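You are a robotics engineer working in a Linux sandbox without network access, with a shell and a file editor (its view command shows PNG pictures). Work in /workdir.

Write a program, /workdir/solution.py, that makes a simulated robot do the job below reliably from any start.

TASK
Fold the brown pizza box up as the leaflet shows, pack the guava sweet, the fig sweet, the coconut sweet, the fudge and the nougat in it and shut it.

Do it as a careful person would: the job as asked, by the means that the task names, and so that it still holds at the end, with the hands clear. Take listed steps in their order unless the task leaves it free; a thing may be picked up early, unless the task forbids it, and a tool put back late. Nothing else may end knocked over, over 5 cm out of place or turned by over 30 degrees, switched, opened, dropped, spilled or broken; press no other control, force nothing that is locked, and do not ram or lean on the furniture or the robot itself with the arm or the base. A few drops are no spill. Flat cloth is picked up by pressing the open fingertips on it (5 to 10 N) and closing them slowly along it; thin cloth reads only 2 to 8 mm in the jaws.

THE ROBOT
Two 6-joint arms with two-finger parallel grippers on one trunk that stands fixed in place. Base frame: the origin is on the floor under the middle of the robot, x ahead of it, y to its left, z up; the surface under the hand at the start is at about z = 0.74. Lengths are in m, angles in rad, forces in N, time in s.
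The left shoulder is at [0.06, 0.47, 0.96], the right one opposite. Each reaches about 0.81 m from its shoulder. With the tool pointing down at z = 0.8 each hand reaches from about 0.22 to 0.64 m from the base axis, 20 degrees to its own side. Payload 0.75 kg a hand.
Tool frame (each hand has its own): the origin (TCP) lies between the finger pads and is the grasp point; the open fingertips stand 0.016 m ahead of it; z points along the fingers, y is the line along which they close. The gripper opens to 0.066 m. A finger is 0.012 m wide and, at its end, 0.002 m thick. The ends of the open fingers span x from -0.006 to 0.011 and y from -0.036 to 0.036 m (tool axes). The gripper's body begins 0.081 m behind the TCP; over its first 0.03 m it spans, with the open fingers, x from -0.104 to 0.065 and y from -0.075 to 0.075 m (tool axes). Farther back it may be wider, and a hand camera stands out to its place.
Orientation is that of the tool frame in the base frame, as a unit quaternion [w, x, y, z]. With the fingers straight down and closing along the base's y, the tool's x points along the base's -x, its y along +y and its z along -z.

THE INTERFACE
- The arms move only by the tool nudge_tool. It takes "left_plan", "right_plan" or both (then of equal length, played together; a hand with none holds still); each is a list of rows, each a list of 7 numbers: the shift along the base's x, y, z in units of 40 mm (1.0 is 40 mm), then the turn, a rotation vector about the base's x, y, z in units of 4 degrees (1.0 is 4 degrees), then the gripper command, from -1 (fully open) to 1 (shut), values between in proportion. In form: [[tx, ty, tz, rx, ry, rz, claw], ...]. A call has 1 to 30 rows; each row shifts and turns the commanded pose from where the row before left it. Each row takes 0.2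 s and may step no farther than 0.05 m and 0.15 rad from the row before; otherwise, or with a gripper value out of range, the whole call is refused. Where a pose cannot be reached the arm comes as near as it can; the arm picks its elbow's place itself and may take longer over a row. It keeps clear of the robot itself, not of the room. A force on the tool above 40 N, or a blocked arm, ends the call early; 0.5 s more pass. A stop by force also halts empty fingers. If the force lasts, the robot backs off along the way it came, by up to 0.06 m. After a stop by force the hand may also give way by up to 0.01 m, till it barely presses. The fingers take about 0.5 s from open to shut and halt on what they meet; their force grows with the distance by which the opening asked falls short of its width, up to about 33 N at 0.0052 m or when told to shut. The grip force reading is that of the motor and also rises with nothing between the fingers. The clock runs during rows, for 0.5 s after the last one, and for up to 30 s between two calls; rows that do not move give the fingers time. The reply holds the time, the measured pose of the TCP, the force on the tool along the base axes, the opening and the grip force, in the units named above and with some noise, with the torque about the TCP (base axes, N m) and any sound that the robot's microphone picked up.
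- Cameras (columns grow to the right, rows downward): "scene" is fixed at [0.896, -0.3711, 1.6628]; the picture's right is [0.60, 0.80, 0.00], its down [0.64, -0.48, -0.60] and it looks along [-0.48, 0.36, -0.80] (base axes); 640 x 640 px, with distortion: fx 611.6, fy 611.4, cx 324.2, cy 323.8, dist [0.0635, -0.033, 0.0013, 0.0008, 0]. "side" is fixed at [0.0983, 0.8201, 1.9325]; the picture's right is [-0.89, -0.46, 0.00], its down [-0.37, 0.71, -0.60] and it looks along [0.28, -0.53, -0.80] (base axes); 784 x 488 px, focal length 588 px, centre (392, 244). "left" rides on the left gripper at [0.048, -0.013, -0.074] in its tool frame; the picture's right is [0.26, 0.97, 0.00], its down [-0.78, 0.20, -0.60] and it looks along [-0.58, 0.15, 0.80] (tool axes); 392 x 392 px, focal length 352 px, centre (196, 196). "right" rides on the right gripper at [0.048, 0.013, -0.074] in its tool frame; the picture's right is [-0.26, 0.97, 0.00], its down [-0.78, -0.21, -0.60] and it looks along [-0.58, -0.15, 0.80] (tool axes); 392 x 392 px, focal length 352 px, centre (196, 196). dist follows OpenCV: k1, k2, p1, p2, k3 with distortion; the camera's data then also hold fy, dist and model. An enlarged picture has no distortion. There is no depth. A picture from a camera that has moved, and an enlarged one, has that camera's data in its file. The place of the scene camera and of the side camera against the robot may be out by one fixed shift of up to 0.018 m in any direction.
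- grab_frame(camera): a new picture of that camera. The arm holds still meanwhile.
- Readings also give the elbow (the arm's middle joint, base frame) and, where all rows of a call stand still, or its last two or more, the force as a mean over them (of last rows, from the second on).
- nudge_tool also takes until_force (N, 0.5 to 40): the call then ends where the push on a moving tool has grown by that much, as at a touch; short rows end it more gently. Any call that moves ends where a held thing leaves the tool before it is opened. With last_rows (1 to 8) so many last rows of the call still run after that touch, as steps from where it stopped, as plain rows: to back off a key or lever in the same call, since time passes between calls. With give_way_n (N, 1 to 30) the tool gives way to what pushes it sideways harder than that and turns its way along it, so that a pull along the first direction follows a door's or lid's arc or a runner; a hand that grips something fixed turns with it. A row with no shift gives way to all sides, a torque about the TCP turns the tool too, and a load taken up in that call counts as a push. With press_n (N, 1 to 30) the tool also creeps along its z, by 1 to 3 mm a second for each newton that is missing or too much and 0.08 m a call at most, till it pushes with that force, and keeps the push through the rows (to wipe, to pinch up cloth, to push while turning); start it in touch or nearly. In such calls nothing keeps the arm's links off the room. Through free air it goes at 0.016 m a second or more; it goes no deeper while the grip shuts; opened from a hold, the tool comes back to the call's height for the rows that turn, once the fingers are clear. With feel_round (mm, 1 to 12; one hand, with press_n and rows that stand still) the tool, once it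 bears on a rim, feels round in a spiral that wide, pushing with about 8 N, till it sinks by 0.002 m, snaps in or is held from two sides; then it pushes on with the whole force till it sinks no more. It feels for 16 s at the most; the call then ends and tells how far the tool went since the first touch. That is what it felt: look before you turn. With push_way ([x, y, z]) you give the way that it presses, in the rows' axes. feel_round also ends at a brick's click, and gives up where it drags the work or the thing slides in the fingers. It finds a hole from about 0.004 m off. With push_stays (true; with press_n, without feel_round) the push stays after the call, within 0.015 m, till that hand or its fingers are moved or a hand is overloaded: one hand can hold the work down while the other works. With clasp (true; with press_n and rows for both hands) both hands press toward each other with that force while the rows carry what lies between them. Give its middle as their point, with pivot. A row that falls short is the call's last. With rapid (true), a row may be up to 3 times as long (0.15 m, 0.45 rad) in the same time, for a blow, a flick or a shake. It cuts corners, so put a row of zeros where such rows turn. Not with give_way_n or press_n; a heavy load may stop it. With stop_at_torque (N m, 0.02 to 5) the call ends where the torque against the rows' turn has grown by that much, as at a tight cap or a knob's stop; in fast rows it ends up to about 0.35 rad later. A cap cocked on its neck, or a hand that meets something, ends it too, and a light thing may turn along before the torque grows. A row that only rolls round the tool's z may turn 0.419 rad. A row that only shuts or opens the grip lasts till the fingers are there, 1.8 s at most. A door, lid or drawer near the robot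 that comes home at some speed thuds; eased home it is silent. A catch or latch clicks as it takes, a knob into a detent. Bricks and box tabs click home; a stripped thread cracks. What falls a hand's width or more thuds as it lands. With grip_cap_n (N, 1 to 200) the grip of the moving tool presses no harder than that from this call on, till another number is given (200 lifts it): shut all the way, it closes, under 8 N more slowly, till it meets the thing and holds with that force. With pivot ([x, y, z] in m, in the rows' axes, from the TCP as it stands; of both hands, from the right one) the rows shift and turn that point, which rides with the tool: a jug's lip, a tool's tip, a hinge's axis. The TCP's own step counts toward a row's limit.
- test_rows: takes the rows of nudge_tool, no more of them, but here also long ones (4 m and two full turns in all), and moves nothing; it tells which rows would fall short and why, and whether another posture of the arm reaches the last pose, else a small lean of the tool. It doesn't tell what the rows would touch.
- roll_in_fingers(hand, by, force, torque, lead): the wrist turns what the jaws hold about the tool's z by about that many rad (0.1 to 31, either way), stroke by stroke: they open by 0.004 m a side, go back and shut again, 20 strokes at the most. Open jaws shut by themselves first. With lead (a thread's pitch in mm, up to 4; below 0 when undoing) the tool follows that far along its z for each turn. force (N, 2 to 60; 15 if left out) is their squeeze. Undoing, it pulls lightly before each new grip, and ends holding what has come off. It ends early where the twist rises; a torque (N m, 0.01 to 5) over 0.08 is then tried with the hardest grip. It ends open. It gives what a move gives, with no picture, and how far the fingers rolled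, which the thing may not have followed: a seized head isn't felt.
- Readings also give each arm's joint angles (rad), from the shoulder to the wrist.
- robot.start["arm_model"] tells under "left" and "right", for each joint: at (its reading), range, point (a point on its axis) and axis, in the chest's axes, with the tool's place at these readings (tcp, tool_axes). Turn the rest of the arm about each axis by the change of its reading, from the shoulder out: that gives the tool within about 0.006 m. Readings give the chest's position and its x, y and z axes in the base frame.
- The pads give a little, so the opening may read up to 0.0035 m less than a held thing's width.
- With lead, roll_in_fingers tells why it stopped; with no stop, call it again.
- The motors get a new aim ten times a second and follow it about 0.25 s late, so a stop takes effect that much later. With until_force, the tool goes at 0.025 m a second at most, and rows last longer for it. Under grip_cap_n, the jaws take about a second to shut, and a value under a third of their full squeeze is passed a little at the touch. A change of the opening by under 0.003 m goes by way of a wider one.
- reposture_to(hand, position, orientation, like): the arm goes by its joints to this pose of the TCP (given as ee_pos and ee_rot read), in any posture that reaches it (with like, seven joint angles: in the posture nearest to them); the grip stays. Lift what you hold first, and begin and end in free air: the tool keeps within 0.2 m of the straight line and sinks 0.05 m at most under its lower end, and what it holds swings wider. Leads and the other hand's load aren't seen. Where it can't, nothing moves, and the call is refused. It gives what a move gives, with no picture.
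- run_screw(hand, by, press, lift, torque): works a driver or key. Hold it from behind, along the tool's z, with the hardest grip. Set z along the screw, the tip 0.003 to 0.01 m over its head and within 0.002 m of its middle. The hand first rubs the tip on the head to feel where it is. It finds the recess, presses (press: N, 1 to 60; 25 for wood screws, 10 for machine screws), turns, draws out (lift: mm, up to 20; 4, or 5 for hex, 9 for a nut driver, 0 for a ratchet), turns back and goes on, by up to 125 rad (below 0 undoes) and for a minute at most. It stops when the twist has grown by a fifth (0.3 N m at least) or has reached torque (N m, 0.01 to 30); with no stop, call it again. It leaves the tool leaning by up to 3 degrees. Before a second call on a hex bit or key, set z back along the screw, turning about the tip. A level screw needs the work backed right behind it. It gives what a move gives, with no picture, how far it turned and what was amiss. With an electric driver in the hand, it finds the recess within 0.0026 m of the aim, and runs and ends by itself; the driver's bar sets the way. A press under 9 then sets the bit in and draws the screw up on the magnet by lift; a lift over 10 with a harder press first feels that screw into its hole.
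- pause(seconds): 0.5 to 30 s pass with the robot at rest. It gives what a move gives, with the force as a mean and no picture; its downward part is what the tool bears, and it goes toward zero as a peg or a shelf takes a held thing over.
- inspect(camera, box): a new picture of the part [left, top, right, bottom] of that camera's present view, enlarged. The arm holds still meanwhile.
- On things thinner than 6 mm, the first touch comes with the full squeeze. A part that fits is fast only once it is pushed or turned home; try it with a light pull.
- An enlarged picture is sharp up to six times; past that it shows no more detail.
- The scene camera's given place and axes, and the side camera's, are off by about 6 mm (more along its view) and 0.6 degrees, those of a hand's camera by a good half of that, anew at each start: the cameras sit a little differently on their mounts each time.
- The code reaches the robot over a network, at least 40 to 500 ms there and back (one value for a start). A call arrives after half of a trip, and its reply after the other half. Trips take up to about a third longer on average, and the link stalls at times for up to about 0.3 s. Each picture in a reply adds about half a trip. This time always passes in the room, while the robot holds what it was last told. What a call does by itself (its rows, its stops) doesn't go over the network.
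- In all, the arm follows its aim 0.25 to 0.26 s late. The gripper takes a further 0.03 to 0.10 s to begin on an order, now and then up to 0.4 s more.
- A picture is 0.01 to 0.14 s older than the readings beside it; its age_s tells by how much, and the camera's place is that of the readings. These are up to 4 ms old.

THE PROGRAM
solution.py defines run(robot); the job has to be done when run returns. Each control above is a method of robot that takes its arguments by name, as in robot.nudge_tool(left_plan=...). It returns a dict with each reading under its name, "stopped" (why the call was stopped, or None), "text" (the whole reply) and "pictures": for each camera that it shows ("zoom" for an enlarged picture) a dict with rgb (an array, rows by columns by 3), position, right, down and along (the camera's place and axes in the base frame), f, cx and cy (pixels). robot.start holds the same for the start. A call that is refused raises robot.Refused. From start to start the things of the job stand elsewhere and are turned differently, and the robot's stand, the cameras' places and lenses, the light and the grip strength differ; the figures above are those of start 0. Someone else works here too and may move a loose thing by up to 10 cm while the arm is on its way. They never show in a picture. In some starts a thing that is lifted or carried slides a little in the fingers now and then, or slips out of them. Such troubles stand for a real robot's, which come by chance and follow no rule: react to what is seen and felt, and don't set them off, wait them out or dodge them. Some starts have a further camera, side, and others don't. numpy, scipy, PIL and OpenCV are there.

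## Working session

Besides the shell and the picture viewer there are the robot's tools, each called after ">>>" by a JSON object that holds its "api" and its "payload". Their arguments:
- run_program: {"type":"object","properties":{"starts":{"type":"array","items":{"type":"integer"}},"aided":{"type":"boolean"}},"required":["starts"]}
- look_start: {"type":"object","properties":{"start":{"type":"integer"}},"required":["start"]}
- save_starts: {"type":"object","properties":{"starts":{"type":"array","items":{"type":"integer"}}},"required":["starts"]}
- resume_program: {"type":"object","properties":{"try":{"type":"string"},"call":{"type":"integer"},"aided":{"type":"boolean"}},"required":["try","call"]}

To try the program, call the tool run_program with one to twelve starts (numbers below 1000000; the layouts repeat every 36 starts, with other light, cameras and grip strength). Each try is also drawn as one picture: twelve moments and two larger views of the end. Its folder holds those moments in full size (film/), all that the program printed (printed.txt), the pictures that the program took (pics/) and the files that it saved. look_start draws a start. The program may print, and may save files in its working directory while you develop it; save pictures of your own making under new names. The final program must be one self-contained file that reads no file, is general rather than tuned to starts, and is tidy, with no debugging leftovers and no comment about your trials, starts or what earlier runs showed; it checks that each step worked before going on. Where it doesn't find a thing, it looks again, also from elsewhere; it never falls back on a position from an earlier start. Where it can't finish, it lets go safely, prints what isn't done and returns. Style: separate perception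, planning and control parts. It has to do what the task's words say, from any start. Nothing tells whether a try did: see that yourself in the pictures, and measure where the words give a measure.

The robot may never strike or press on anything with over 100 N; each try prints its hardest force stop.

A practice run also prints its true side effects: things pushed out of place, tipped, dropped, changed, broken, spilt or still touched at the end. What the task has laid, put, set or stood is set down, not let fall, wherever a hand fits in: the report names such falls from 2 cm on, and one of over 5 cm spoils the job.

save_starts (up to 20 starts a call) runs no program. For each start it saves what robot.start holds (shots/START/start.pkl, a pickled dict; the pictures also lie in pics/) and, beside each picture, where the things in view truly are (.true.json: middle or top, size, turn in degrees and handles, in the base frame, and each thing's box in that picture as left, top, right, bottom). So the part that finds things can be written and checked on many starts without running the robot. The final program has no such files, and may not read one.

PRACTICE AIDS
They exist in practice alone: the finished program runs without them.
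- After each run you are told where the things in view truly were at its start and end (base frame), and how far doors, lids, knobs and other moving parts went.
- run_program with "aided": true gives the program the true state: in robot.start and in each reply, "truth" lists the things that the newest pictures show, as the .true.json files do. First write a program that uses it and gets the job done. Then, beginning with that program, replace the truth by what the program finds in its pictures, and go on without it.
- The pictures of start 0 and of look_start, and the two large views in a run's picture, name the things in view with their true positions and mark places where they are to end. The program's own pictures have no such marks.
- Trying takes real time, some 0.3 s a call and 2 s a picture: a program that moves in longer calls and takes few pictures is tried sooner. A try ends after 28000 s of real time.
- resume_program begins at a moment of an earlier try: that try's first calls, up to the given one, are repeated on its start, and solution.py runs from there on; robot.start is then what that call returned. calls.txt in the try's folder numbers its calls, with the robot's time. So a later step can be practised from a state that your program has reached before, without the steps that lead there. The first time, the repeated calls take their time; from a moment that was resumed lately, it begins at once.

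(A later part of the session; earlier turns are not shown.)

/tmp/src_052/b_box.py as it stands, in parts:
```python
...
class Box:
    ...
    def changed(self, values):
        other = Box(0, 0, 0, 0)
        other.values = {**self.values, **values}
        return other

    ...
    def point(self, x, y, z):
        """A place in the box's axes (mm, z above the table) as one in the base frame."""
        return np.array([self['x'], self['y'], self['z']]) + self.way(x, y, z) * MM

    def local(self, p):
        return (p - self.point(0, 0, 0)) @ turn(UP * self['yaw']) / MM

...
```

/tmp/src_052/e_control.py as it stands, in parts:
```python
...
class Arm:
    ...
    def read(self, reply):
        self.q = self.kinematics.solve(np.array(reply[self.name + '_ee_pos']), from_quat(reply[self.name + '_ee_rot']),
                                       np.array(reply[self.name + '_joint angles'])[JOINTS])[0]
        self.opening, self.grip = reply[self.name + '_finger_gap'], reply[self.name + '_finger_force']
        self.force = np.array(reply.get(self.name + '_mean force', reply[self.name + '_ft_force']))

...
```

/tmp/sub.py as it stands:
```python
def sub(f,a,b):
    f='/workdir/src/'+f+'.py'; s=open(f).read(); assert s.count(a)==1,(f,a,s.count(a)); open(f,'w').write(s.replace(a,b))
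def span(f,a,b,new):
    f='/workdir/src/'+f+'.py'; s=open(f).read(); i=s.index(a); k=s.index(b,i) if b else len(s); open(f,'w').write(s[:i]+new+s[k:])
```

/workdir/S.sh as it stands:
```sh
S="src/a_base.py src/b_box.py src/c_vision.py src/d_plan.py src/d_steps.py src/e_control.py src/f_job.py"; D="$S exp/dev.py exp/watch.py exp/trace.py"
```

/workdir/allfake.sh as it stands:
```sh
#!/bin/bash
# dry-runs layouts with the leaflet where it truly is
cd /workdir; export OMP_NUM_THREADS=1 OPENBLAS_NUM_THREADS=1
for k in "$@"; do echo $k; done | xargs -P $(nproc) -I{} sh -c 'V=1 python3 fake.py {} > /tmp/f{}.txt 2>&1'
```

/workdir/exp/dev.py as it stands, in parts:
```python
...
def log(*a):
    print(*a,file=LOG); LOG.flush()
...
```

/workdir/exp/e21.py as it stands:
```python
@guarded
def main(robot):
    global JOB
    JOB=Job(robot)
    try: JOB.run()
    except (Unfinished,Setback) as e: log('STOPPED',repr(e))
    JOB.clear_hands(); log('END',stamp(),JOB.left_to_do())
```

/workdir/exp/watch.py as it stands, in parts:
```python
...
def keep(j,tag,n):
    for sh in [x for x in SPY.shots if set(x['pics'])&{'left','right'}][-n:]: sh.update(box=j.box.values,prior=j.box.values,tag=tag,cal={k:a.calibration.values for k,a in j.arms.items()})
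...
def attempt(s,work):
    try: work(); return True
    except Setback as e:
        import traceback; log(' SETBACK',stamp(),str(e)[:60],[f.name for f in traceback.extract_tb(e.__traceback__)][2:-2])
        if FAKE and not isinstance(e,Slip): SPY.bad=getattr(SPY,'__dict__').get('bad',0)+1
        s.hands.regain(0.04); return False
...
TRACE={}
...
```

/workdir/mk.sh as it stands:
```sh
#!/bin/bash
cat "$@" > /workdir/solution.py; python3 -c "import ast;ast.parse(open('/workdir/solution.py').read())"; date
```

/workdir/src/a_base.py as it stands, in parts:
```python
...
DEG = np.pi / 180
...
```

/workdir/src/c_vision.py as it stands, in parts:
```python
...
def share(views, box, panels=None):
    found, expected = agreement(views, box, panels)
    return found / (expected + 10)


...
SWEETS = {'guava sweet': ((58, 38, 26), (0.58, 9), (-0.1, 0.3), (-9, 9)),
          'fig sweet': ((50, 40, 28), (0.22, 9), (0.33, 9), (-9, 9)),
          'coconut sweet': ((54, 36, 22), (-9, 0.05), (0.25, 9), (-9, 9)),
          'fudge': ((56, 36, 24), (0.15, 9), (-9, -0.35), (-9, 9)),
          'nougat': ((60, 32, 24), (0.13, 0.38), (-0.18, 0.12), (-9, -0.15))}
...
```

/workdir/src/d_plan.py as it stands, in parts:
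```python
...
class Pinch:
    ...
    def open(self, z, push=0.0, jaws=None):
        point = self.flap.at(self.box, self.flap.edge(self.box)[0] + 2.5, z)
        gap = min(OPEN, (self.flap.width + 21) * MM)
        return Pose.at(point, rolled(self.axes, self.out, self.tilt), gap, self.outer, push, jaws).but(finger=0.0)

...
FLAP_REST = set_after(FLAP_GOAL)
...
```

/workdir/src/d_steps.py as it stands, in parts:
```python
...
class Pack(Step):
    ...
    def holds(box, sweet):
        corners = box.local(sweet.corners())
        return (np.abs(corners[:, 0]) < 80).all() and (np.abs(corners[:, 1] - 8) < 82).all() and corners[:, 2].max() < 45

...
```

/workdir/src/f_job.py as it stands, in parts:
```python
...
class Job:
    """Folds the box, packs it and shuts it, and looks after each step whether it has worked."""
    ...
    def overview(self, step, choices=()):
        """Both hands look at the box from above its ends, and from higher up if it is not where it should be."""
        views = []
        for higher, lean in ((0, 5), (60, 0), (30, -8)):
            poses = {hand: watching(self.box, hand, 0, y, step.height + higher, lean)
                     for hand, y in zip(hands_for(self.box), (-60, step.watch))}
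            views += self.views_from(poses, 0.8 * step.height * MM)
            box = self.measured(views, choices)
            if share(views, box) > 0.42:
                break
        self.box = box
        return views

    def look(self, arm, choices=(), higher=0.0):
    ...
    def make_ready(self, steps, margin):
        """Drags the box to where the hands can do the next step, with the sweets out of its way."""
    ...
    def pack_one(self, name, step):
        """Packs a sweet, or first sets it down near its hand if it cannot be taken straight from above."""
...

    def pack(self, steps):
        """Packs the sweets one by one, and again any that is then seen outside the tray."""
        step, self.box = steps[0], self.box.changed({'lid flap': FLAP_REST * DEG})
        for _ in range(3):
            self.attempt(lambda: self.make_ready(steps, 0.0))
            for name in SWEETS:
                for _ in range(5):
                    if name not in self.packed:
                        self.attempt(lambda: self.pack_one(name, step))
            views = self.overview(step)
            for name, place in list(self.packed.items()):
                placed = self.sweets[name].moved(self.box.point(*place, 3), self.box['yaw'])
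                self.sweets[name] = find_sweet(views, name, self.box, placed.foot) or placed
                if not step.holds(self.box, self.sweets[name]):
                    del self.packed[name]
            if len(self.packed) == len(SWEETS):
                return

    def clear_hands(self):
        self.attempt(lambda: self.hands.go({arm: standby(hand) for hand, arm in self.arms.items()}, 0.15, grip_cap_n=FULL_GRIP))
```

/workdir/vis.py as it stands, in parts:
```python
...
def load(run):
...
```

```bash
cd /workdir; python3 - <<'EOF'
exec(open('/tmp/sub.py').read())
span('f_job',"    def pack(self, steps)","    def clear_hands",'''    def pack(self, steps):
        """Packs the sweets one by one, and sees to any again whose place turns out not to be in the tray."""
        step, self.box = steps[0], self.box.changed({'lid flap': FLAP_REST * DEG})
        for _ in range(3):
            self.attempt(lambda: self.make_ready(steps, 0.0))
            for name in SWEETS:
                for _ in range(5):
                    if name not in self.packed:
                        self.attempt(lambda: self.pack_one(name, step))
            self.overview(step)
            self.packed = {name: place for name, place in self.packed.items() if step.holds(self.box, self.sweets[name])}
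            if len(self.packed) == len(SWEETS):
                return

''')
sub('f_job',"        self.box = box\n        return views\n","        self.box = box\n")
EOF
cat >> exp/watch.py <<'EOF'
_measured=Job.measured
def measured(j,views,choices=()):
    b=_measured(j,views,choices)
    if len(views)==1: keep(j,'sentry',1); log('   sentry',SPY.n,(j.box.local(b.point(0,0,0))[:2]).round(1),'%.1f'%((b['yaw']-j.box['yaw'])/DEG),'sh %.2f/%.2f'%(share(views,b),share(views,j.box)))
    return b
Job.measured=measured
_fold=Job.fold_flap
EOF
cat exp/trace.py; . ./S.sh; ./mk.sh $D exp/e21.py; sed -n 1,200p fake.py
```

```text
def send(s,plans,**k):
    import traceback
    names=[f.name for f in traceback.extract_stack()]
    if 'catch_ears' in names and CHUNK and not FAKE:
        count=max(len(r) for r in plans.values()); cuts=[0]+[c for c in (range(count-CHUNK*3,count,CHUNK)) if c>0]+[count]
        for i,e in zip(cuts,cuts[1:]):
            try: _send(s,{a:r[i:e] or [[0.0]*6+r[-1][6:]] for a,r in plans.items()},**k)
            finally: line(e)
    else:
        try: _send(s,plans,**k)
        finally:
            if 'roll_front' in names and not FAKE and not set(names)&{'lift_edge','hold','settle','go'}: line(names[names.index('roll_front')+1][:5])
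def line(i):
    T=SPY.truth['box']; d=JOB.box.local(np.array(T['centre'])+np.r_[OFFSET,0])[:2].round(1); f,r=(JOB.arms[h] for h in hands_for(JOB.box)); R=turn(UP*JOB.box['yaw'])
    log('   ',SPY.n,i,angs(*FRONT,'left side','right side','left front ear','right front ear'),'d',d,'g%.1f'%(f.opening*1000),*[t[1:] for t in tips(f)],'F',(f.force@R).round(),'dz%.1f'%((f.pose().tip-f.goal.tip)[2]*1000))
Hands.send=send
CHUNK=0
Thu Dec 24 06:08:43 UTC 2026
"""dry run of solution.py against an ideal kinematic robot (catches crashes and reach problems)"""
import sys,os,pickle,numpy as np
D='/tmp/fake/'+sys.argv[1]; os.makedirs(D,exist_ok=True); src=open('/workdir/solution.py').read(); os.chdir(D)
G={'__name__':'sol'}; exec(compile(src,'solution.py','exec'),G)
G['FAKE']=True; G['Arm'].STIFFNESS=G['Arm'].STIFFNESS*1e6; G['Arm'].FRICTION=G['Arm'].FRICTION*0; G['Arm'].SAG=G['Arm'].SAG*0
from scipy.spatial import cKDTree
def cuboid(lo,hi,step=8):
    g=np.stack(np.meshgrid(*[np.linspace(a,b,int((b-a)/step)+2) for a,b in zip(lo,hi)],indexing='ij'),-1).reshape(-1,3)
    return g[(np.isclose(g,lo)|np.isclose(g,hi)).any(1)]/1000
def body(h,gap):
    c=-14 if h=='left' else 14; g=gap*500
    parts=dict(rails=cuboid((-30,-75,-100),(30,75,-81)),blob=cuboid((-104,-21,-135),(-30,21,-85)),cube=cuboid((43,c-11,-93),(65,c+11,-71),5),wrist=cuboid((-30,-30,-220),(30,30,-100),12),
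      carriage=np.r_[cuboid((-16,g,-81),(24,g+26,-53)),cuboid((-16,-g-26,-81),(24,-g,-53))],finger=(G['finger_outline'](gap,(-1,1))+G['TIP'])[::3])
    return np.concatenate(list(parts.values())),np.concatenate([[k]*len(v) for k,v in parts.items()])
def check(s,worst):
    P={}
    for h in s.K:
        arm=G['JOB'].hands.arms[h]; p,R=s.K[h].pose(s.q[h]+arm.calibration.joint_errors(s.q[h])); pts,names=body(h,s.r[h+'_finger_gap']); P[h]=(p+pts@R.T,names)
    def note(key,d,limit):
        if d<limit and d<worst.get(key,9): worst[key]=d
    d,i=cKDTree(P['left'][0]).query(P['right'][0]); k=d.argmin(); note('hands %s-%s'%(P['left'][1][i[k]],P['right'][1][k]),d[k],0.02)
    R,t=G['JOB'].box.frames()
    for h,(X,names) in P.items(): note(h+' leaflet',G['JOB'].room.from_leaflet(X),0.004)
    for h,(X,names) in P.items():
        d=np.maximum(X[:,0]-0.18,np.maximum(X[:,2]-0.833,0.79-X[:,2])); k=d.argmin(); note('%s %s-platform'%(h,names[k]),d[k],0.012)
        m=names!='finger'; note(h+' body-table',X[m,2].min()-0.74,0.030)
        note(h+' reach',0.606-np.linalg.norm(s.K[h].chain(s.q[h])[2][4]-G['SHOULDERS'][h]),0.025)
        for n,name in enumerate(G['NAMES']):
            L=(X[m]-t[n])@R[n]; on=G['SHEET'].panel_at(L[:,:2])==n
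            if on.any(): k=np.abs(L[on,2]).argmin(); note('%s %s-%s'%(h,names[m][on][k],name),abs(L[on,2][k]),0.008)
class Fake:
    class Refused(Exception): pass
    def __init__(s,k):
        s.start=pickle.load(open(f'/workdir/shots/{k}/start.pkl','rb')); s.r={a:b for a,b in s.start.items()}; s.t=0
        s.K={h:G['Kinematics'](s.start['arm_model'][h],np.array([0,0,.96])) for h in('left','right')}
        s.q={h:np.array(s.start[h+'_joint angles'])[G['JOINTS']] for h in s.K}; s.cmd={h:s.K[h].pose(s.q[h]) for h in s.K}
        if len(sys.argv)>2:
            st=pickle.load(open(f'/workdir/runs/{sys.argv[2]}/state.pkl','rb'))[int(sys.argv[3])]['job']['hands']['arms']
            for h in s.K: s.q[h]=st[h]['aim']; s.cmd[h]=s.K[h].pose(s.q[h])
            old=G['Spy'].resume
            def resume(spy,*a):
                j=old(spy,*a)
                for h,arm in j.hands.arms.items(): arm.command=s.cmd[h]; arm.friction=arm.friction*0; arm.bias=arm.bias*0
                return j
            G['Spy'].resume=resume
    def out(s,pics={}):
        r=dict(s.r,stopped=None,text='cli'+'ck'*any(x.name=="seat_tabs" for x in __import__('traceback').extract_stack()),pictures=pics,time=s.t)
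        for h in s.K:
            p,R=s.K[h].pose(s.q[h]); r[h+'_ee_pos']=p; r[h+'_ee_rot']=G['to_quat'](R); r[h+'_joint angles']=np.insert(s.q[h],2,0)
        return r
    def nudge_tool(s,**k):
        worst={}
        for i in range(max(len(k.get(h+'_plan',[])) for h in s.K)):
            if i%2 and G['JOB'].room is not None: check(s,worst)
            for h in [h for h in s.K if h+'_plan' in k]:
                row=k[h+'_plan'][i]
                p,R=s.cmd[h]; s.cmd[h]=(p+np.array(row[:3])*.04,G['turn'](np.array(row[3:6])*4*np.pi/180)@R); q=s.K[h].solve(*s.cmd[h],s.q[h])[0]
                if abs(q[4])<0.2 or np.abs(q-s.q[h]).max()>0.35: G['log']('SING/JUMP',h,(q*100).round())
                s.q[h]=q; s.r[h+'_finger_gap']=max((1-row[6])*.033,s.width)
        now={a:round(b*1000) for a,b in worst.items()}; worst={a:b for a,b in worst.items() if now[a]<getattr(s,'seen',{}).get(a,99)}; s.seen=now
        if worst: G['log']('NEAR',G['SPY'].n+1,'>'.join([x.name for x in __import__('traceback').extract_stack() if x.name in vars(G['Job']) and x.name not in('run','perform','attempt')][-2:]),{a:round(b*1000) for a,b in worst.items()})
        s.t+=0.7+0.2*max(len(k.get(h+'_plan',[])) for h in s.K); return s.out()
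    def grab_frame(s,camera):
        d=dict(s.start['pictures'][camera]); d['rgb']=d['rgb']*0
        if camera in s.K:
            p0,R0=np.array(s.start[camera+'_ee_pos']),G['from_quat'](s.start[camera+'_ee_rot']); p,R=s.K[camera].pose(s.q[camera])
            d['position']=p+R@R0.T@(d['position']-p0)
            for a in('right','down','along'): d[a]=R@R0.T@d[a]
        s.t+=0.3; return dict(text='',stopped=None,pictures={camera:d})
    def inspect(s,**k): return dict(text='',stopped=None,pictures={})
    def test_rows(s,**k): return dict(text='',stopped=None,pictures={})
    def pause(s,**k): return s.out()
    def reposture_to(s,**k): return s.out()
K=int(sys.argv[1]); f=Fake(K); L=pickle.load(open('/workdir/layouts.pkl','rb'))[K]; DEG=np.pi/180; J=G['Job']; WORLD={}
def survey(j):
    T=L['brown pizza box']; j.box=G['Box'](*T['centre'][:2],0.74,T['yaw']*DEG)
    for n in G['SWEETS']: j.sweets[n]=WORLD[n]=G['Sweet'](n,[*L[n]['centre'][:2],0.74],L[n]['yaw']*DEG,L[n]['size'])
    fixed=[G['Picture'](d) for n,d in f.start['pictures'].items()]
    j.views_from({h:G['looking_at'](h,np.r_[0.38,0,0.74],0.24,90) for h in j.arms},0.2)
    for pair in zip(*(G['survey_poses'](j.box,h) for h in j.arms)): j.views_from(dict(zip(j.arms,pair)),0)
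    j.scan(); g=G['Ground'](fixed,j.box,j.sweets.values()); xy=G['PLAN'].xy
    x0=float(os.environ.get('LEAF',0.53)); g.headroom=np.maximum(x0-xy[...,0],np.abs(xy[...,1])-0.25); g.room=np.minimum(g.headroom,xy[...,0]-float(os.environ.get('EDGE',0.2)))
    j.room=G['Room'](g,{h:a.kinematics for h,a in j.arms.items()})
J.survey=survey
def measure(views,box,choices,wide=False):
    if choices and len(choices[0])==9: n=list(choices[0][0])[0]; return box.changed({n:16*DEG})
    return box
G.update(measure=measure,track=lambda v,b,*a:b,share=lambda *a:0.8,agreement=lambda *a:(100,100),find_sweet=lambda v,n,b,near=None:WORLD[n])
G['Hands'].view=lambda s,arm:None
_put=J.put
def put(j,grip,placed): f.width=placed.size[grip.across]; _put(j,grip,placed); WORLD[placed.name]=placed; f.width=0
_take=J.take
def take(j,name,grip): f.width=j.sweets[name].size[grip.across]; _take(j,name,grip)
_pinch=J.pinch
def pinch(j,*a): f.width=0.055; r=_pinch(j,*a); f.width=0; return r
_fold=J.fold_in
def fold_in(j,*a): f.width=0.009; _fold(j,*a); f.width=0
J.fold_in=fold_in
J.put,J.take,J.pinch=put,take,pinch; f.width=0
try: G['run'](f)
finally:
    G['LOG'].flush()
    for l in open(f'log.txt'):
        if l.startswith(('NEAR','SING',' SETB',' drag','END','STOPPED','CRASH')) or (os.environ.get('V') and not l.startswith((' ov','  look'))): print(l.strip().replace("'","")[:170])
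    print('time',f.t,'calls',G['SPY'].n)
```

```bash
cd /workdir; sed -i '$ d' exp/watch.py; . ./S.sh; ./mk.sh $D exp/e21.py; python3 - <<'EOF'
import pickle
L=pickle.load(open('/workdir/layouts.pkl','rb'))
for k in range(36):
    T=L[k]['brown pizza box']; print(k,[round(x,3) for x in T['centre'][:2]],T['yaw'],end=' | ')
EOF
time LEAF=0.62 ./allfake.sh 14 22; for k in 14 22; do echo == $k; sed -n '/MARK Fold lid flap/,$p' /tmp/f$k.txt | cut -c1-150 | head -40; done
```

```text
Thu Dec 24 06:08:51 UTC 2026
0 [0.454, 0.057] -173.0 | 1 [0.373, 0.025] -171.0 | 2 [0.423, -0.003] 157.0 | 3 [0.384, 0.113] 171.0 | 4 [0.436, 0.158] 157.0 | 5 [0.42, 0.145] 171.0 | 6 [0.416, 0.12] -180.0 | 7 [0.327, 0.07] 161.0 | 8 [0.387, 0.104] -161.0 | 9 [0.433, 0.09] 175.0 | 10 [0.342, 0.151] -176.0 | 11 [0.344, -0.083] 168.0 | 12 [0.461, -0.008] -177.0 | 13 [0.332, 0.065] 145.0 | 14 [0.485, 0.048] 155.0 | 15 [0.387, 0.046] -158.0 | 16 [0.353, 0.018] -175.0 | 17 [0.432, 0.068] -179.0 | 18 [0.437, 0.065] 148.0 | 19 [0.358, -0.045] 152.0 | 20 [0.489, 0.009] 172.0 | 21 [0.378, 0.045] 177.0 | 22 [0.456, -0.03] -1.0 | 23 [0.427, 0.081] -169.0 | 24 [0.428, 0.067] 156.0 | 25 [0.332, 0.155] 168.0 | 26 [0.435, 0.028] 169.0 | 27 [0.424, 0.071] -168.0 | 28 [0.397, 0.042] 165.0 | 29 [0.364, 0.017] 174.0 | 30 [0.34, 0.019] -178.0 | 31 [0.431, 0.05] -175.0 | 32 [0.324, 0.102] -163.0 | 33 [0.367, 0.092] 176.0 | 34 [0.448, 0.169] 162.0 | 35 [0.37, 0.09] -167.0 | == 14
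MARK Fold lid flap 153
drag to at 374,20,180
sight #158 t471 gua 450,420,0 h26 l 1 0
sentry 162 [0. 0.] 0.0 sh 0.80/0.80
put gua 333,64,0 h26 unseen
sight #167 t493 fig 420,540,0 h28 l 1 0
sentry 171 [0. 0.] 0.0 sh 0.80/0.80
put fig 415,64,0 h28 unseen
sight #176 t514 coc 350,421,161 h22 l 1 0
sentry 180 [0. 0.] 0.0 sh 0.80/0.80
put coc 374,16,0 h22 unseen
sight #185 t536 fud 675,-415,49 h24 r 1 15
NEAR 189 put>put {right reach: 25}
put fud 420,-540,55 h24 unseen
sight #193 t554 fud 420,-540,55 h24 r 1 0
sentry 197 [0. 0.] 0.0 sh 0.80/0.80
put fud 415,-32,0 h24 unseen
sight #202 t576 nou 386,-431,173 h24 r 1 0
sentry 206 [0. 0.] 0.0 sh 0.80/0.80
put nou 333,-32,0 h24 unseen
MARK packed 211
NEAR 222 shut_lid>swing_lid {right carriage-lid flap: 1, right cube-lid: 7, right cube-lid flap: 0}
NEAR 228 tuck_flap>hold_ajar {right carriage-lid: 0, right rails-lid: 0, right cube-lid: 0, right blob-left lid wing: 0, right blob-lid: 1, right wris
ajar at 374,20,180 BW 88(0) lid 68(0) LF 58(0) sh0.80
MARK Shut lid 236
END #237 t701 []
time 700.6999999999999 calls 237
== 22
MARK Fold lid flap 136
drag to at 374,-20,-0
sight #141 t431 gua 456,425,20 h26 l 1 0
sentry 145 [0. 0.] 0.0 sh 0.80/0.80
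put gua 333,32,0 h26 unseen
sight #150 t452 fig 546,395,176 h28 l 1 0
sentry 154 [0. 0.] 0.0 sh 0.80/0.80
put fig 415,32,0 h28 unseen
sight #159 t474 coc 667,387,24 h22 l 1 15
put coc 420,450,55 h22 unseen
sight #167 t492 coc 420,450,55 h22 l 1 0
NEAR 171 put>follow_box {left reach: 21}
sentry 171 [0. 0.] 0.0 sh 0.80/0.80
NEAR 174 put>put {left reach: 24}
NEAR 175 carry>views_from {left reach: 22}
put coc 374,-16,0 h22 unseen
sight #176 t515 fud 468,-298,8 h24 r 1 0
sentry 180 [0. 0.] 0.0 sh 0.80/0.80
put fud 415,-64,0 h24 unseen
sight #185 t535 nou 333,-395,121 h24 r 1 0
sentry 189 [0. 0.] 0.0 sh 0.80/0.80
put nou 333,-64,0 h24 unseen
MARK packed 194
NEAR 205 shut_lid>swing_lid {left carriage-lid flap: 1, left cube-lid: 7, left cube-lid flap: 0}
NEAR 211 tuck_flap>hold_ajar {left carriage-lid: 0, left rails-lid: 0, left cube-lid: 0, left blob-right lid wing: 0, left blob-lid: 0, left wrist-lid
ajar at 374,-20,-0 BW 88(0) lid 68(0) LF 58(0) sh0.80
MARK Shut lid 219
END #220 t658 []
time 658.4000000000001 calls 220
real	0m43.841s
user	0m42.355s
sys	0m0.307s
```

```bash
cd /workdir; cat > exp/e27.py <<'EOF'
TRACE['fold_flap']=('left side','right side','left lid wing','right lid wing','lid flap')
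EOF
. ./S.sh; ./mk.sh $D exp/e21.py exp/e27.py
```

```text
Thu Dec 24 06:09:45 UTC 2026
```

>>> {"api": "run_program", "payload": {"starts": [140,133,119,142], "aided": true}}

```text
start 140: the program ran to its end; ended at 1218 s after 526 calls; force stops 2, the hardest at 44 N; side effects: none; picture: runs/054_start140/film.png
truly, at the start (base frame, m): brown pizza box middle [0.324, 0.102, 0.741], turned -163.0 degrees; guava sweet middle [0.428, 0.35, 0.753], turned -46.0 degrees; brown pizza box inside top [0.325, 0.1, 0.743], turned -163.0 degrees; fig sweet middle [0.517, 0.458, 0.754], turned -46.0 degrees; coconut sweet middle [0.369, 0.446, 0.751], turned 165.0 degrees; fudge middle [0.334, -0.447, 0.752], turned 103.0 degrees; nougat middle [0.505, -0.395, 0.752], turned -156.0 degrees; brown pizza box left front ear middle [0.399, 0.253, 0.741], turned to -0.0 degrees (shut 90.0, open 0.0); brown pizza box right back ear middle [0.248, -0.047, 0.741], turned to 0.0 degrees (shut 90.0, open 0.0); brown pizza box back wall middle [0.359, -0.014, 0.741], turned to -0.0 degrees (shut 90.0, open 0.0); brown pizza box inner wall middle [0.273, 0.27, 0.741], turned to 0.0 degrees (shut 90.0, open 0.0); brown pizza box wall top middle [0.281, 0.244, 0.741], turned to -0.0 degrees (shut 90.0, open 0.0); brown pizza box right lid wing middle [0.292, -0.158, 0.741], turned to 0.0 degrees (shut 90.0, open 0.0); brown pizza box front wall middle [0.289, 0.218, 0.741], turned to -0.0 degrees (shut 90.0, open 0.0); brown pizza box lid middle [0.393, -0.124, 0.741], turned to 0.0 degrees (shut 90.0, open 0.0); brown pizza box left side middle [0.435, 0.136, 0.741], turned to 0.0 degrees (shut 90.0, open 0.0)
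truly, at the end (base frame, m): brown pizza box middle [0.358, 0.032, 0.741], turned -177.0 degrees; guava sweet middle [0.314, 0.072, 0.756], turned 3.0 degrees; brown pizza box inside top [0.358, 0.031, 0.743], turned -177.0 degrees; fig sweet middle [0.399, 0.075, 0.757], turned 3.0 degrees; coconut sweet middle [0.356, 0.026, 0.754], turned -177.0 degrees; fudge middle [0.403, -0.022, 0.755], turned -177.0 degrees; nougat middle [0.321, -0.026, 0.755], turned -177.0 degrees; brown pizza box wall top middle [0.353, 0.126, 0.79], turned to 88.7 degrees (shut 90.0, open 0.0); brown pizza box front wall middle [0.353, 0.129, 0.766], turned to 89.4 degrees (shut 90.0, open 0.0); brown pizza box right front ear middle [0.291, 0.123, 0.766], turned to 89.6 degrees (shut 90.0, open 0.0); brown pizza box inner wall middle [0.353, 0.122, 0.766], turned to 90.5 degrees (shut 90.0, open 0.0); brown pizza box lid flap middle [0.354, 0.118, 0.764], turned to 85.4 degrees (shut 90.0, open 0.0); brown pizza box left front ear middle [0.416, 0.129, 0.766], turned to 89.6 degrees (shut 90.0, open 0.0); brown pizza box right back ear middle [0.298, -0.064, 0.766], turned to 89.4 degrees (shut 90.0, open 0.0); brown pizza box back wall middle [0.363, -0.065, 0.766], turned to 87.6 degrees (shut 90.0, open 0.0); brown pizza box left back ear middle [0.427, -0.058, 0.766], turned to 89.5 degrees (shut 90.0, open 0.0)
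truly, parts that move: brown pizza box left front ear turns from 90 (shut) to 0 (open) degrees: -0 at the start, -47 to 166.9 on the way, 89.6 at the end; brown pizza box right back ear turns from 90 (shut) to 0 (open) degrees: 0 at the start, -39.4 to 163.1 on the way, 89.4 at the end; brown pizza box back wall turns from 90 (shut) to 0 (open) degrees: -0 at the start, -0.6 to 90.5 on the way, 87.6 at the end; brown pizza box inner wall turns from 90 (shut) to 0 (open) degrees: 0 at the start, 0 to 109.3 on the way, 90.5 at the end; brown pizza box wall top turns from 90 (shut) to 0 (open) degrees: -0 at the start, -0 to 97.7 on the way, 88.7 at the end; brown pizza box right lid wing turns from 90 (shut) to 0 (open) degrees: 0 at the start, 0 to 166.6 on the way, 96.7 at the end; brown pizza box front wall turns from 90 (shut) to 0 (open) degrees: -0 at the start, -0.3 to 90.6 on the way, 89.4 at the end; brown pizza box lid turns from 90 (shut) to 0 (open) degrees: 0 at the start, -1.3 to 94.3 on the way, 94.3 at the end

start 133: the program ran to its end; ended at 1103 s after 543 calls; force stops 1, the hardest at 40 N; side effects: none; picture: runs/054_start133/film.png
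truly, at the start (base frame, m): brown pizza box middle [0.332, 0.155, 0.741], turned 168.0 degrees; guava sweet middle [0.275, 0.562, 0.753], turned -124.0 degrees; brown pizza box inside top [0.332, 0.153, 0.743], turned 168.0 degrees; fig sweet middle [0.47, 0.469, 0.754], turned -19.0 degrees; coconut sweet middle [0.233, 0.456, 0.751], turned 10.0 degrees; fudge middle [0.448, -0.259, 0.752], turned -111.0 degrees; nougat middle [0.289, -0.288, 0.752], turned 95.0 degrees; brown pizza box back wall middle [0.308, 0.036, 0.741], turned to -0.0 degrees (shut 90.0, open 0.0); brown pizza box right back ear middle [0.195, 0.061, 0.741], turned to 0.0 degrees (shut 90.0, open 0.0); brown pizza box lid middle [0.284, -0.077, 0.741], turned to 0.0 degrees (shut 90.0, open 0.0); brown pizza box left back ear middle [0.421, 0.013, 0.741], turned to 0.0 degrees (shut 90.0, open 0.0); brown pizza box right side middle [0.219, 0.178, 0.741], turned to 0.0 degrees (shut 90.0, open 0.0); brown pizza box right lid wing middle [0.18, -0.058, 0.741], turned to 0.0 degrees (shut 90.0, open 0.0); brown pizza box left side middle [0.446, 0.131, 0.741], turned to 0.0 degrees (shut 90.0, open 0.0); brown pizza box left lid wing middle [0.387, -0.102, 0.741], turned to 0.0 degrees (shut 90.0, open 0.0); brown pizza box inner wall middle [0.368, 0.326, 0.741], turned to 0.0 degrees (shut 90.0, open 0.0)
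truly, at the end (base frame, m): brown pizza box middle [0.355, 0.022, 0.741], turned -179.0 degrees; guava sweet middle [0.315, 0.065, 0.756], turned -179.0 degrees; brown pizza box inside top [0.355, 0.02, 0.743], turned -179.0 degrees; fig sweet middle [0.397, 0.066, 0.757], turned 1.0 degrees; coconut sweet middle [0.357, 0.016, 0.754], turned 1.0 degrees; fudge middle [0.401, -0.033, 0.755], turned -179.0 degrees; nougat middle [0.287, -0.354, 0.752], turned 83.0 degrees; brown pizza box wall top middle [0.353, 0.115, 0.79], turned to 89.2 degrees (shut 90.0, open 0.0); brown pizza box front wall middle [0.353, 0.119, 0.766], turned to 89.4 degrees (shut 90.0, open 0.0); brown pizza box right front ear middle [0.291, 0.114, 0.766], turned to 89.6 degrees (shut 90.0, open 0.0); brown pizza box inner wall middle [0.353, 0.112, 0.766], turned to 90.0 degrees (shut 90.0, open 0.0); brown pizza box lid flap middle [0.353, 0.107, 0.763], turned to 85.2 degrees (shut 90.0, open 0.0); brown pizza box left front ear middle [0.415, 0.117, 0.766], turned to 89.6 degrees (shut 90.0, open 0.0); brown pizza box back wall middle [0.357, -0.076, 0.766], turned to 87.6 degrees (shut 90.0, open 0.0); brown pizza box right back ear middle [0.292, -0.073, 0.765], turned to 89.4 degrees (shut 90.0, open 0.0); brown pizza box left back ear middle [0.422, -0.07, 0.766], turned to 89.4 degrees (shut 90.0, open 0.0)
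truly, parts that move: brown pizza box back wall turns from 90 (shut) to 0 (open) degrees: -0 at the start, -0.4 to 90.5 on the way, 87.6 at the end; brown pizza box right back ear turns from 90 (shut) to 0 (open) degrees: 0 at the start, -55.4 to 161.7 on the way, 89.4 at the end; brown pizza box lid turns from 90 (shut) to 0 (open) degrees: 0 at the start, -1.4 to 94.5 on the way, 94.5 at the end; brown pizza box left back ear turns from 90 (shut) to 0 (open) degrees: 0 at the start, -27.9 to 164.5 on the way, 89.4 at the end; brown pizza box right side turns from 90 (shut) to 0 (open) degrees: 0 at the start, 0 to 153.8 on the way, 90 at the end; brown pizza box right lid wing turns from 90 (shut) to 0 (open) degrees: 0 at the start, 0 to 166 on the way, 96.1 at the end; brown pizza box left side turns from 90 (shut) to 0 (open) degrees: 0 at the start, 0 to 146.7 on the way, 89.6 at the end; brown pizza box left lid wing turns from 90 (shut) to 0 (open) degrees: 0 at the start, 0 to 172 on the way, 100.8 at the end

start 119: the program ran to its end; ended at 855 s after 433 calls; force stops 6, the hardest at 45 N; side effects: none; picture: runs/054_start119/film.png
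truly, at the start (base frame, m): brown pizza box middle [0.344, -0.083, 0.741], turned 168.0 degrees; guava sweet middle [0.313, 0.258, 0.753], turned 18.0 degrees; brown pizza box inside top [0.343, -0.084, 0.743], turned 168.0 degrees; fig sweet middle [0.227, 0.228, 0.754], turned 31.0 degrees; coconut sweet middle [0.431, 0.237, 0.751], turned -154.0 degrees; fudge middle [0.533, -0.188, 0.752], turned -23.0 degrees; nougat middle [0.567, -0.504, 0.752], turned 54.0 degrees; brown pizza box right front ear middle [0.256, 0.061, 0.741], turned to -0.0 degrees (shut 90.0, open 0.0); brown pizza box back wall middle [0.318, -0.201, 0.741], turned to -0.0 degrees (shut 90.0, open 0.0); brown pizza box wall top middle [0.375, 0.062, 0.741], turned to -0.0 degrees (shut 90.0, open 0.0); brown pizza box inner wall middle [0.38, 0.088, 0.741], turned to 0.0 degrees (shut 90.0, open 0.0); brown pizza box front wall middle [0.369, 0.035, 0.741], turned to -0.0 degrees (shut 90.0, open 0.0); brown pizza box right back ear middle [0.206, -0.176, 0.741], turned to 0.0 degrees (shut 90.0, open 0.0); brown pizza box left back ear middle [0.431, -0.224, 0.741], turned to 0.0 degrees (shut 90.0, open 0.0); brown pizza box right side middle [0.231, -0.059, 0.741], turned to 0.0 degrees (shut 90.0, open 0.0); brown pizza box left side middle [0.457, -0.107, 0.741], turned to 0.0 degrees (shut 90.0, open 0.0)
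truly, at the end (base frame, m): brown pizza box middle [0.386, -0.025, 0.742], turned 173.0 degrees; guava sweet middle [0.417, 0.424, 0.753], turned 0.0 degrees; brown pizza box inside top [0.386, -0.027, 0.743], turned 173.0 degrees; fig sweet middle [0.356, 0.512, 0.754], turned 0.0 degrees; coconut sweet middle [0.445, 0.288, 0.751], turned 168.0 degrees; fudge middle [0.421, -0.448, 0.752], turned 0.0 degrees; nougat middle [0.567, -0.504, 0.752], turned 54.0 degrees; brown pizza box lid flap middle [0.343, -0.369, 0.742], turned to 0.1 degrees (shut 90.0, open 0.0); brown pizza box lid middle [0.357, -0.259, 0.741], turned to 0.0 degrees (shut 90.0, open 0.0); brown pizza box right lid wing middle [0.251, -0.249, 0.742], turned to 0.1 degrees (shut 90.0, open 0.0); brown pizza box left lid wing middle [0.461, -0.276, 0.742], turned to 0.1 degrees (shut 90.0, open 0.0); brown pizza box back wall middle [0.371, -0.145, 0.742], turned to -0.0 degrees (shut 90.0, open 0.0); brown pizza box right back ear middle [0.31, -0.112, 0.766], turned to 84.2 degrees (shut 90.0, open 0.0); brown pizza box left back ear middle [0.44, -0.128, 0.767], turned to 84.0 degrees (shut 90.0, open 0.0); brown pizza box wall top middle [0.401, 0.099, 0.783], turned to 55.7 degrees (shut 90.0, open 0.0); brown pizza box inner wall middle [0.399, 0.079, 0.799], turned to 38.8 degrees (shut 90.0, open 0.0)
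truly, parts that move: brown pizza box right front ear turns from 90 (shut) to 0 (open) degrees: -0 at the start, -50 to 165.6 on the way, 89.3 at the end; brown pizza box back wall turns from 90 (shut) to 0 (open) degrees: -0 at the start, -0.1 to 1.5 on the way, -0 at the end; brown pizza box wall top turns from 90 (shut) to 0 (open) degrees: -0 at the start, -0 to 97 on the way, 55.7 at the end; brown pizza box inner wall turns from 90 (shut) to 0 (open) degrees: 0 at the start, 0 to 124.3 on the way, 38.8 at the end; brown pizza box front wall turns from 90 (shut) to 0 (open) degrees: -0 at the start, -0.3 to 91.7 on the way, 51.9 at the end; brown pizza box right back ear turns from 90 (shut) to 0 (open) degrees: 0 at the start, -50 to 157.7 on the way, 84.2 at the end; brown pizza box left back ear turns from 90 (shut) to 0 (open) degrees: 0 at the start, -32.7 to 157.4 on the way, 84 at the end; brown pizza box right side turns from 90 (shut) to 0 (open) degrees: 0 at the start, 0 to 152 on the way, 89.3 at the end

start 142: the program ran to its end; ended at 1444 s after 648 calls; force stops 2, the hardest at 42 N; side effects: none; picture: runs/054_start142/film.png
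truly, at the start (base frame, m): brown pizza box middle [0.448, 0.169, 0.741], turned 162.0 degrees; guava sweet middle [0.284, 0.388, 0.753], turned -80.0 degrees; brown pizza box inside top [0.447, 0.167, 0.743], turned 162.0 degrees; fig sweet middle [0.4, 0.555, 0.754], turned 105.0 degrees; coconut sweet middle [0.522, 0.463, 0.751], turned -15.0 degrees; fudge middle [0.332, -0.239, 0.752], turned 168.0 degrees; nougat middle [0.536, -0.357, 0.752], turned 77.0 degrees; brown pizza box lid middle [0.376, -0.056, 0.741], turned to 0.0 degrees (shut 90.0, open 0.0); brown pizza box right lid wing middle [0.274, -0.027, 0.741], turned to 0.0 degrees (shut 90.0, open 0.0); brown pizza box lid flap middle [0.343, -0.162, 0.741], turned to 0.0 degrees (shut 90.0, open 0.0); brown pizza box right front ear middle [0.375, 0.321, 0.741], turned to -0.0 degrees (shut 90.0, open 0.0); brown pizza box back wall middle [0.411, 0.054, 0.741], turned to -0.0 degrees (shut 90.0, open 0.0); brown pizza box inner wall middle [0.501, 0.336, 0.741], turned to 0.0 degrees (shut 90.0, open 0.0); brown pizza box left lid wing middle [0.476, -0.091, 0.741], turned to 0.0 degrees (shut 90.0, open 0.0); brown pizza box wall top middle [0.493, 0.31, 0.741], turned to -0.0 degrees (shut 90.0, open 0.0); brown pizza box front wall middle [0.485, 0.284, 0.741], turned to -0.0 degrees (shut 90.0, open 0.0)
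truly, at the end (base frame, m): brown pizza box middle [0.363, 0.03, 0.741], turned -179.0 degrees; guava sweet middle [0.324, 0.073, 0.756], turned 2.0 degrees; brown pizza box inside top [0.363, 0.028, 0.743], turned -179.0 degrees; fig sweet middle [0.407, 0.073, 0.757], turned -178.0 degrees; coconut sweet middle [0.365, 0.024, 0.754], turned 2.0 degrees; fudge middle [0.407, -0.023, 0.755], turned -179.0 degrees; nougat middle [0.326, -0.024, 0.755], turned 3.0 degrees; brown pizza box wall top middle [0.361, 0.123, 0.79], turned to 81.5 degrees (shut 90.0, open 0.0); brown pizza box front wall middle [0.361, 0.127, 0.766], turned to 89.5 degrees (shut 90.0, open 0.0); brown pizza box right front ear middle [0.299, 0.122, 0.765], turned to 89.6 degrees (shut 90.0, open 0.0); brown pizza box inner wall middle [0.361, 0.12, 0.767], turned to 97.5 degrees (shut 90.0, open 0.0); brown pizza box lid flap middle [0.361, 0.116, 0.763], turned to 86.8 degrees (shut 90.0, open 0.0); brown pizza box left front ear middle [0.423, 0.125, 0.766], turned to 89.6 degrees (shut 90.0, open 0.0); brown pizza box back wall middle [0.366, -0.067, 0.766], turned to 88.9 degrees (shut 90.0, open 0.0); brown pizza box right back ear middle [0.302, -0.065, 0.765], turned to 89.5 degrees (shut 90.0, open 0.0); brown pizza box left back ear middle [0.43, -0.062, 0.766], turned to 89.5 degrees (shut 90.0, open 0.0)
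truly, parts that move: brown pizza box lid turns from 90 (shut) to 0 (open) degrees: 0 at the start, -1.4 to 93.2 on the way, 93.2 at the end; brown pizza box right lid wing turns from 90 (shut) to 0 (open) degrees: 0 at the start, 0 to 170.3 on the way, 98.8 at the end; brown pizza box lid flap turns from 90 (shut) to 0 (open) degrees: 0 at the start, 0 to 117.8 on the way, 86.8 at the end; brown pizza box right front ear turns from 90 (shut) to 0 (open) degrees: -0 at the start, -65.8 to 169.1 on the way, 89.6 at the end; brown pizza box back wall turns from 90 (shut) to 0 (open) degrees: -0 at the start, -0.5 to 90.5 on the way, 88.9 at the end; brown pizza box inner wall turns from 90 (shut) to 0 (open) degrees: 0 at the start, 0 to 109.4 on the way, 97.5 at the end; brown pizza box left lid wing turns from 90 (shut) to 0 (open) degrees: 0 at the start, 0 to 172 on the way, 101.2 at the end; brown pizza box wall top turns from 90 (shut) to 0 (open) degrees: -0 at the start, -0.1 to 85.4 on the way, 81.5 at the end
```

```bash
cd /workdir; L() { sed -e "s/'//g; s/left /L/g; s/right /R/g; s/front /f/g; s/back /b/g; s/  */ /g" runs/$1/log.txt | cut -c1-${2:-150}; }; L 054_start119 | grep -v -E "^ [0-9]+ [-0-9]+/[-0-9]+/[-0-9]+/[-0-9]+/[-0-9]+ d" | head -150
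```

```text
SURVEY #39 t66 at 344,-85,168 err -0,-2,-0
 gua 315,254,15 h26 err 2,-2,-3 | fig 229,226,31 h28 err 2,-0,-0 | coc 788,638,163 h54 err 357,404,-43 | fud 532,-191,157 h24 err -1,-1,0 | nou 567,-5
MARK survey 39
 sight #41 t77 gua 316,253,17 h26 err 3,-2,-1 l 1 0 
 put gua 420,420,0 h26 err 3,-2,0 unseen
 sight #54 t101 fig 231,226,30 h28 err 4,-0,-1 l 1 -35 
 put fig 360,510,0 h28 err 4,0,0 unseen
 sight #69 t129 fud 532,-190,157 h24 err -0,0,-0 r 1 0 
 put fud 420,-450,0 h24 err -1,0,0 unseen
 ov #83 t154 at 344,-85,168 err -0,0,-0 sh0.91 
 drag to at 390,50,180 err 17,35,11
 ov #89 t166 at 374,14,169 err 1,-1,-0 sh0.90 
 drag to at 390,50,180 err 9,10,9
 ov #96 t179 at 382,38,171 err 1,-1,-0 sh0.88 
 drag to at 390,50,180 err 7,1,8
 ov #104 t191 at 381,45,171 err 1,-2,-1 sh0.89 
 drag to at 390,50,180 err 7,2,8
 ov #112 t203 at 383,45,171 err 1,-2,-1 sh0.89 
 drag to at 390,50,180 err 6,0,8
 ov #119 t214 at 385,48,172 err 1,-2,0 sh0.89 
 drag to at 390,50,180 err 6,-3,7
 ov #127 t226 at 386,48,172 err 1,-2,-1 sh0.88 
 roll F25 push 27
 look LS 15(10)
 ov #152 t280 at 383,52,174 err 1,-2,-1 sh0.86 LS 85(86) LFE -13(-14) LBE -12(-14)
MARK Fold Lside 152
 roll F29 push 25
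 STOP #161 row 2 (Lhand): the force on the tool passed its limit at 43 N (the rea
 look RS 12(13)
 ov #179 t337 at 390,50,174 err 1,-2,0 sh0.79 RS 86(89) RFE -23(-24) RBE -26(-24)
MARK Fold Rside 179
 ov #189 t360 at 390,53,175 err 1,-1,-0 sh0.73 LS 72(73) LBE 74(85)
MARK Tuck Lbear 189
 ov #199 t383 at 389,54,174 err 1,-1,-1 sh0.76 RS 76(79) RBE 83(85)
MARK Tuck Rbear 199
 ov #207 t402 at 391,53,174 err 1,-2,-0 sh0.72 LS 73(75) LFE 85(88)
MARK Tuck Lfear 207
 ov #216 t424 at 390,52,174 err 1,-1,0 sh0.74 RS 74(78) RFE 91(90)
MARK Tuck Rfear 216
 ov #227 t447 at 389,51,174 err 1,-2,0 sh0.71 LS 83(84)
MARK True Lside 227
 ov #239 t469 at 388,49,174 err 0,-3,0 sh0.64 RS 87(89)
MARK True Rside 239
 look IW -1(-0)
 roll F21 push 27
 look IW 7(8)
 roll F28 push 25
 STOP #271 row 3 (Lhand): the force on the tool passed its limit at 45 N (the rea
 look IW 16(14)
 look IW 14(14)
 285 raise 0/1/14/84/89/88/89 d [ 2.8 -1. ] g0.0 [-200.7 9.7] [-200.7 9.7] F [ 6. -1. 9.] dz7.4
 288 raise 30/1/34/84/89/88/89 d [ 2.7 -0. ] g0.0 [-171.3 38.6] [-171.3 38.6] F [-2. -0. 2.] dz-11.7
 289 raise 30/1/34/84/89/88/89 d [ 2.7 -0. ] g31.2 [-174.2 26.9] [-198.8 7.7] F [-2. 2. 6.] dz-5.3
 STOP #290 row 26 (Lhand): the force on the tool passed its limit at 40 N (the re
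 290 catch 92/59/32/84/88/109/126 d [ 2.7 -0. ] g32.2 [-88.2 52.3] [-116.2 36.5] F [ 4. -6. 9.] dz0.0
 SETBACK #290 t570 stopped in row 26 (Lhand): the force on the tool passed [fold_front, g, roll_front, catch_ears, persist, play, play, send]
 ov #296 t578 at 389,18,173 err 0,0,-1 sh0.60 FW 50(49) WT 22(30) IW 62(33)
 ov #299 t581 at 389,16,173 err -0,-2,-1 sh0.62 LS 83(84)
 ov #311 t604 at 388,13,173 err 0,-3,-1 sh0.55 LS 84(86)
MARK True Lside 311
 ov #314 t607 at 388,13,173 err 0,-2,-1 sh0.56 RS 87(88)
MARK True Rside 314
 322 catch 87/68/72/86/88/89/90 d [ 1.5 -10.1] g32.6 [-81.5 31.9] [-109.9 15.9] F [-2. 1. 7.] dz-9.9
 323 fold_ 89/76/73/86/89/90/90 d [ 1.5 -10.1] g33.2 [-74.2 6.6] [-107.4 7. ] F [ 4. -8. 5.] dz-0.2
 324 fold_ 90/70/110/86/89/90/90 d [ 1.3 -9.1] g8.4 [-97.3 4.3] [-105.7 4.4] F [-11. 5. -4.] dz-1.7
 325 seat_ 90/69/111/86/89/90/90 d [ 1.3 -9.1] g8.4 [-97.3 8.5] [-105.7 8.6] F [ -5. 1. -15.] dz-9.4
 326 seat_ 90/70/110/86/89/90/90 d [ 3.5 -9.9] g8.4 [-97.7 4.1] [-106.1 4.3] F [-2. -0. 23.] dz-3.8
 327 seat_ 90/69/111/86/89/90/90 d [ 3.5 -9.9] g8.4 [-97.5 6.2] [-105.9 6.4] F [ -2. -0. -15.] dz-11.7
 328 seat_ 90/70/110/86/89/90/90 d [ 4.4 -9.7] g8.6 [-97.7 2.4] [-106.3 2.6] F [-5. 1. 29.] dz-5.5
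 329 seat_ 90/67/113/86/89/90/90 d [ 3.3 -8.9] g9.4 [-96.7 12.8] [-106.1 13. ] F [ 2. -5. -10.] dz-5.1
 330 seat_ 90/69/111/86/88/90/90 d [ 3.3 -8.9] g8.6 [-97.2 2.3] [-105.8 2.4] F [-2. 1. 28.] dz-5.7
 331 seat_ 90/66/114/86/88/90/90 d [ 3.3 -8.9] g9.4 [-96.4 14.2] [-105.8 14.4] F [ 2. -4. -4.] dz-3.7
 332 seat_ 90/69/111/86/88/90/90 d [ 3.3 -8.9] g8.6 [-96.8 2.1] [-105.4 2.3] F [-2. 2. 35.] dz-5.8
 333 seat_ 88/60/98/86/88/89/89 d [ 3.3 -8.9] g30.0 [-79.8 8.1] [-109.8 8.3] F [ 1. 1. -3.] dz-1.8
 334 leave 51/40/67/87/88/88/89 d [ 3.3 -8.9] g65.6 [-106.9 116.5] [-162.6 81.8] F [-2. 2. -4.] dz1.7
 rolled 51/40/67
 ov #337 t663 at 387,12,174 err -0,-2,0 sh0.63 FW 50(51) WT 51(40) IW 62(67)
 ov #340 t665 at 387,12,174 err 0,-2,-0 sh0.61 LS 85(87)
MARK True Lside 340
 ov #343 t668 at 387,11,174 err 0,-2,-0 sh0.62 RS 87(88)
MARK True Rside 343
 350 persi 91/40/67/87/88/97/97 d [ 4.7 -8.2] g32.2 [-78.8 54.2] [-104.4 34.7] F [ 1. -7. 5.] dz-1.4
 351 fold_ 87/54/92/87/89/89/90 d [ 4.7 -8.2] g32.2 [-73.9 2.5] [-106.1 2.8] F [ 7. -12. 7.] dz-4.4
 352 fold_ 90/35/124/87/89/90/90 d [ 4.7 -8.2] g21.6 [-83.4 2.2] [-105. 2.2] F [-12. 10. -5.] dz-3.8
 353 leave 52/38/70/87/89/88/90 d [ 4.9 -9.2] g66.0 [-103.4 114.2] [-159.3 79.1] F [-3. 3. -4.] dz-0.9
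 rolled 52/38/70
 ov #356 t701 at 388,10,173 err 0,-2,-1 sh0.61 FW 50(52) WT 51(38) IW 62(70)
 ov #359 t704 at 388,10,173 err 0,-2,-1 sh0.65 LS 86(87)
MARK True Lside 359
 ov #362 t706 at 388,10,173 err 0,-3,-1 sh0.65 RS 86(89)
MARK True Rside 362
 STOP #369 row 27 (Lhand): the force on the tool passed its limit at 40 N (the re
 369 catch 91/38/69/87/88/105/105 d [ 1.2 -12.3] g32.0 [-79.7 64.6] [-107.3 48.4] F [ 3. -2. 6.] dz0.0
 SETBACK #369 t726 stopped in row 27 (Lhand): the force on the tool passed [fold_front, g, roll_front, catch_ears, persist, play, play, send]
 ov #375 t734 at 387,-8,173 err 1,-3,-1 sh0.59 FW 51(52) WT 51(38) IW 62(69)
 ov #378 t737 at 387,-7,173 err 1,-2,-1 sh0.60 LS 85(86)
MARK True Lside 378
 ov #381 t740 at 387,-8,173 err 1,-2,-1 sh0.59 RS 86(88)
MARK True Rside 381
 STOP #387 row 30 (Lhand): the force on the tool passed its limit at 40 N (the re
 387 catch 91/38/68/86/88/102/103 d [ 1. -8.3] g31.6 [-76.2 65.3] [-103.3 49. ] F [ 3. -3. 5.] dz0.0
 SETBACK #387 t760 stopped in row 30 (Lhand): the force on the tool passed [fold_front, g, roll_front, catch_ears, persist, play, play, send]
 ov #393 t768 at 386,-26,173 err 0,-2,0 sh0.59 FW 51(52) WT 50(38) IW 61(68)
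 ov #396 t770 at 386,-26,173 err -0,-1,0 sh0.61 LS 85(86)
MARK True Lside 396
 ov #399 t773 at 386,-26,173 err 0,-2,0 sh0.64 RS 86(88)
MARK True Rside 399
 406 catch 90/97/56/86/90/91/91 d [ 1.4 -10.1] g29.6 [-72.2 65.5] [-97.3 49.9] F [ 7. -5. 36.] dz23.8
 407 catch 88/97/51/86/92/90/90 d [ 1.4 -10.1] g29.2 [-74. 65.7] [-98.8 50.3] F [ 7. -1. 30.] dz24.1
 408 catch 76/94/12/86/90/95/95 d [ 1.4 -10.1] g30.0 [-83.2 66. ] [-108.8 50.3] F [10. -9. 35.] dz24.3
 409 catch 89/97/37/86/91/91/92 d [ 1.3 -9.1] g29.8 [-72. 65.5] [-97.4 49.8] F [ 5. -7. 35.] dz23.8
 410 leave 41/56/45/87/89/88/92 d [ 1.3 -9.1] g65.6 [-105.7 111.8] [-161.6 77.4] F [ 0. -0. -4.] dz-2.9
 rolled 41/56/45
 ov #413 t817 at 387,-26,173 err 1,-1,-0 sh0.69 FW 45(41) WT 30(56) IW 66(45)
 ov #416 t820 at 388,-26,173 err 2,-1,-0 sh0.70 LS 87(87)
MARK True Lside 416
 ov #419 t822 at 387,-26,173 err 1,-0,-0 sh0.69 RS 86(89)
MARK True Rside 419
 STOP #426 row 28 (Lhand): the force on the tool passed its limit at 40 N (the re
 426 catch 65/84/29/90/89/99/92 d [ 2. -2.1] g32.2 [-78.8 66.8] [-106.4 50.2] F [ 1. -2. 7.] dz0.0
 SETBACK #426 t843 stopped in row 28 (Lhand): the force on the tool passed [fold_front, g, roll_front, catch_ears, persist, play, play, send]
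 ov #432 t851 at 387,-28,172 err 1,-1,-1 sh0.70 FW 52(52) WT 56(56) IW 36(39)
STOPPED Unfinished(the fwall did not stay in place)
END #433 t855 [fold the box, click the tabs of the fwall home, pack the guava sweet, pack the fig sweet, pack the coconut sweet, pack the fudge, pack 
```

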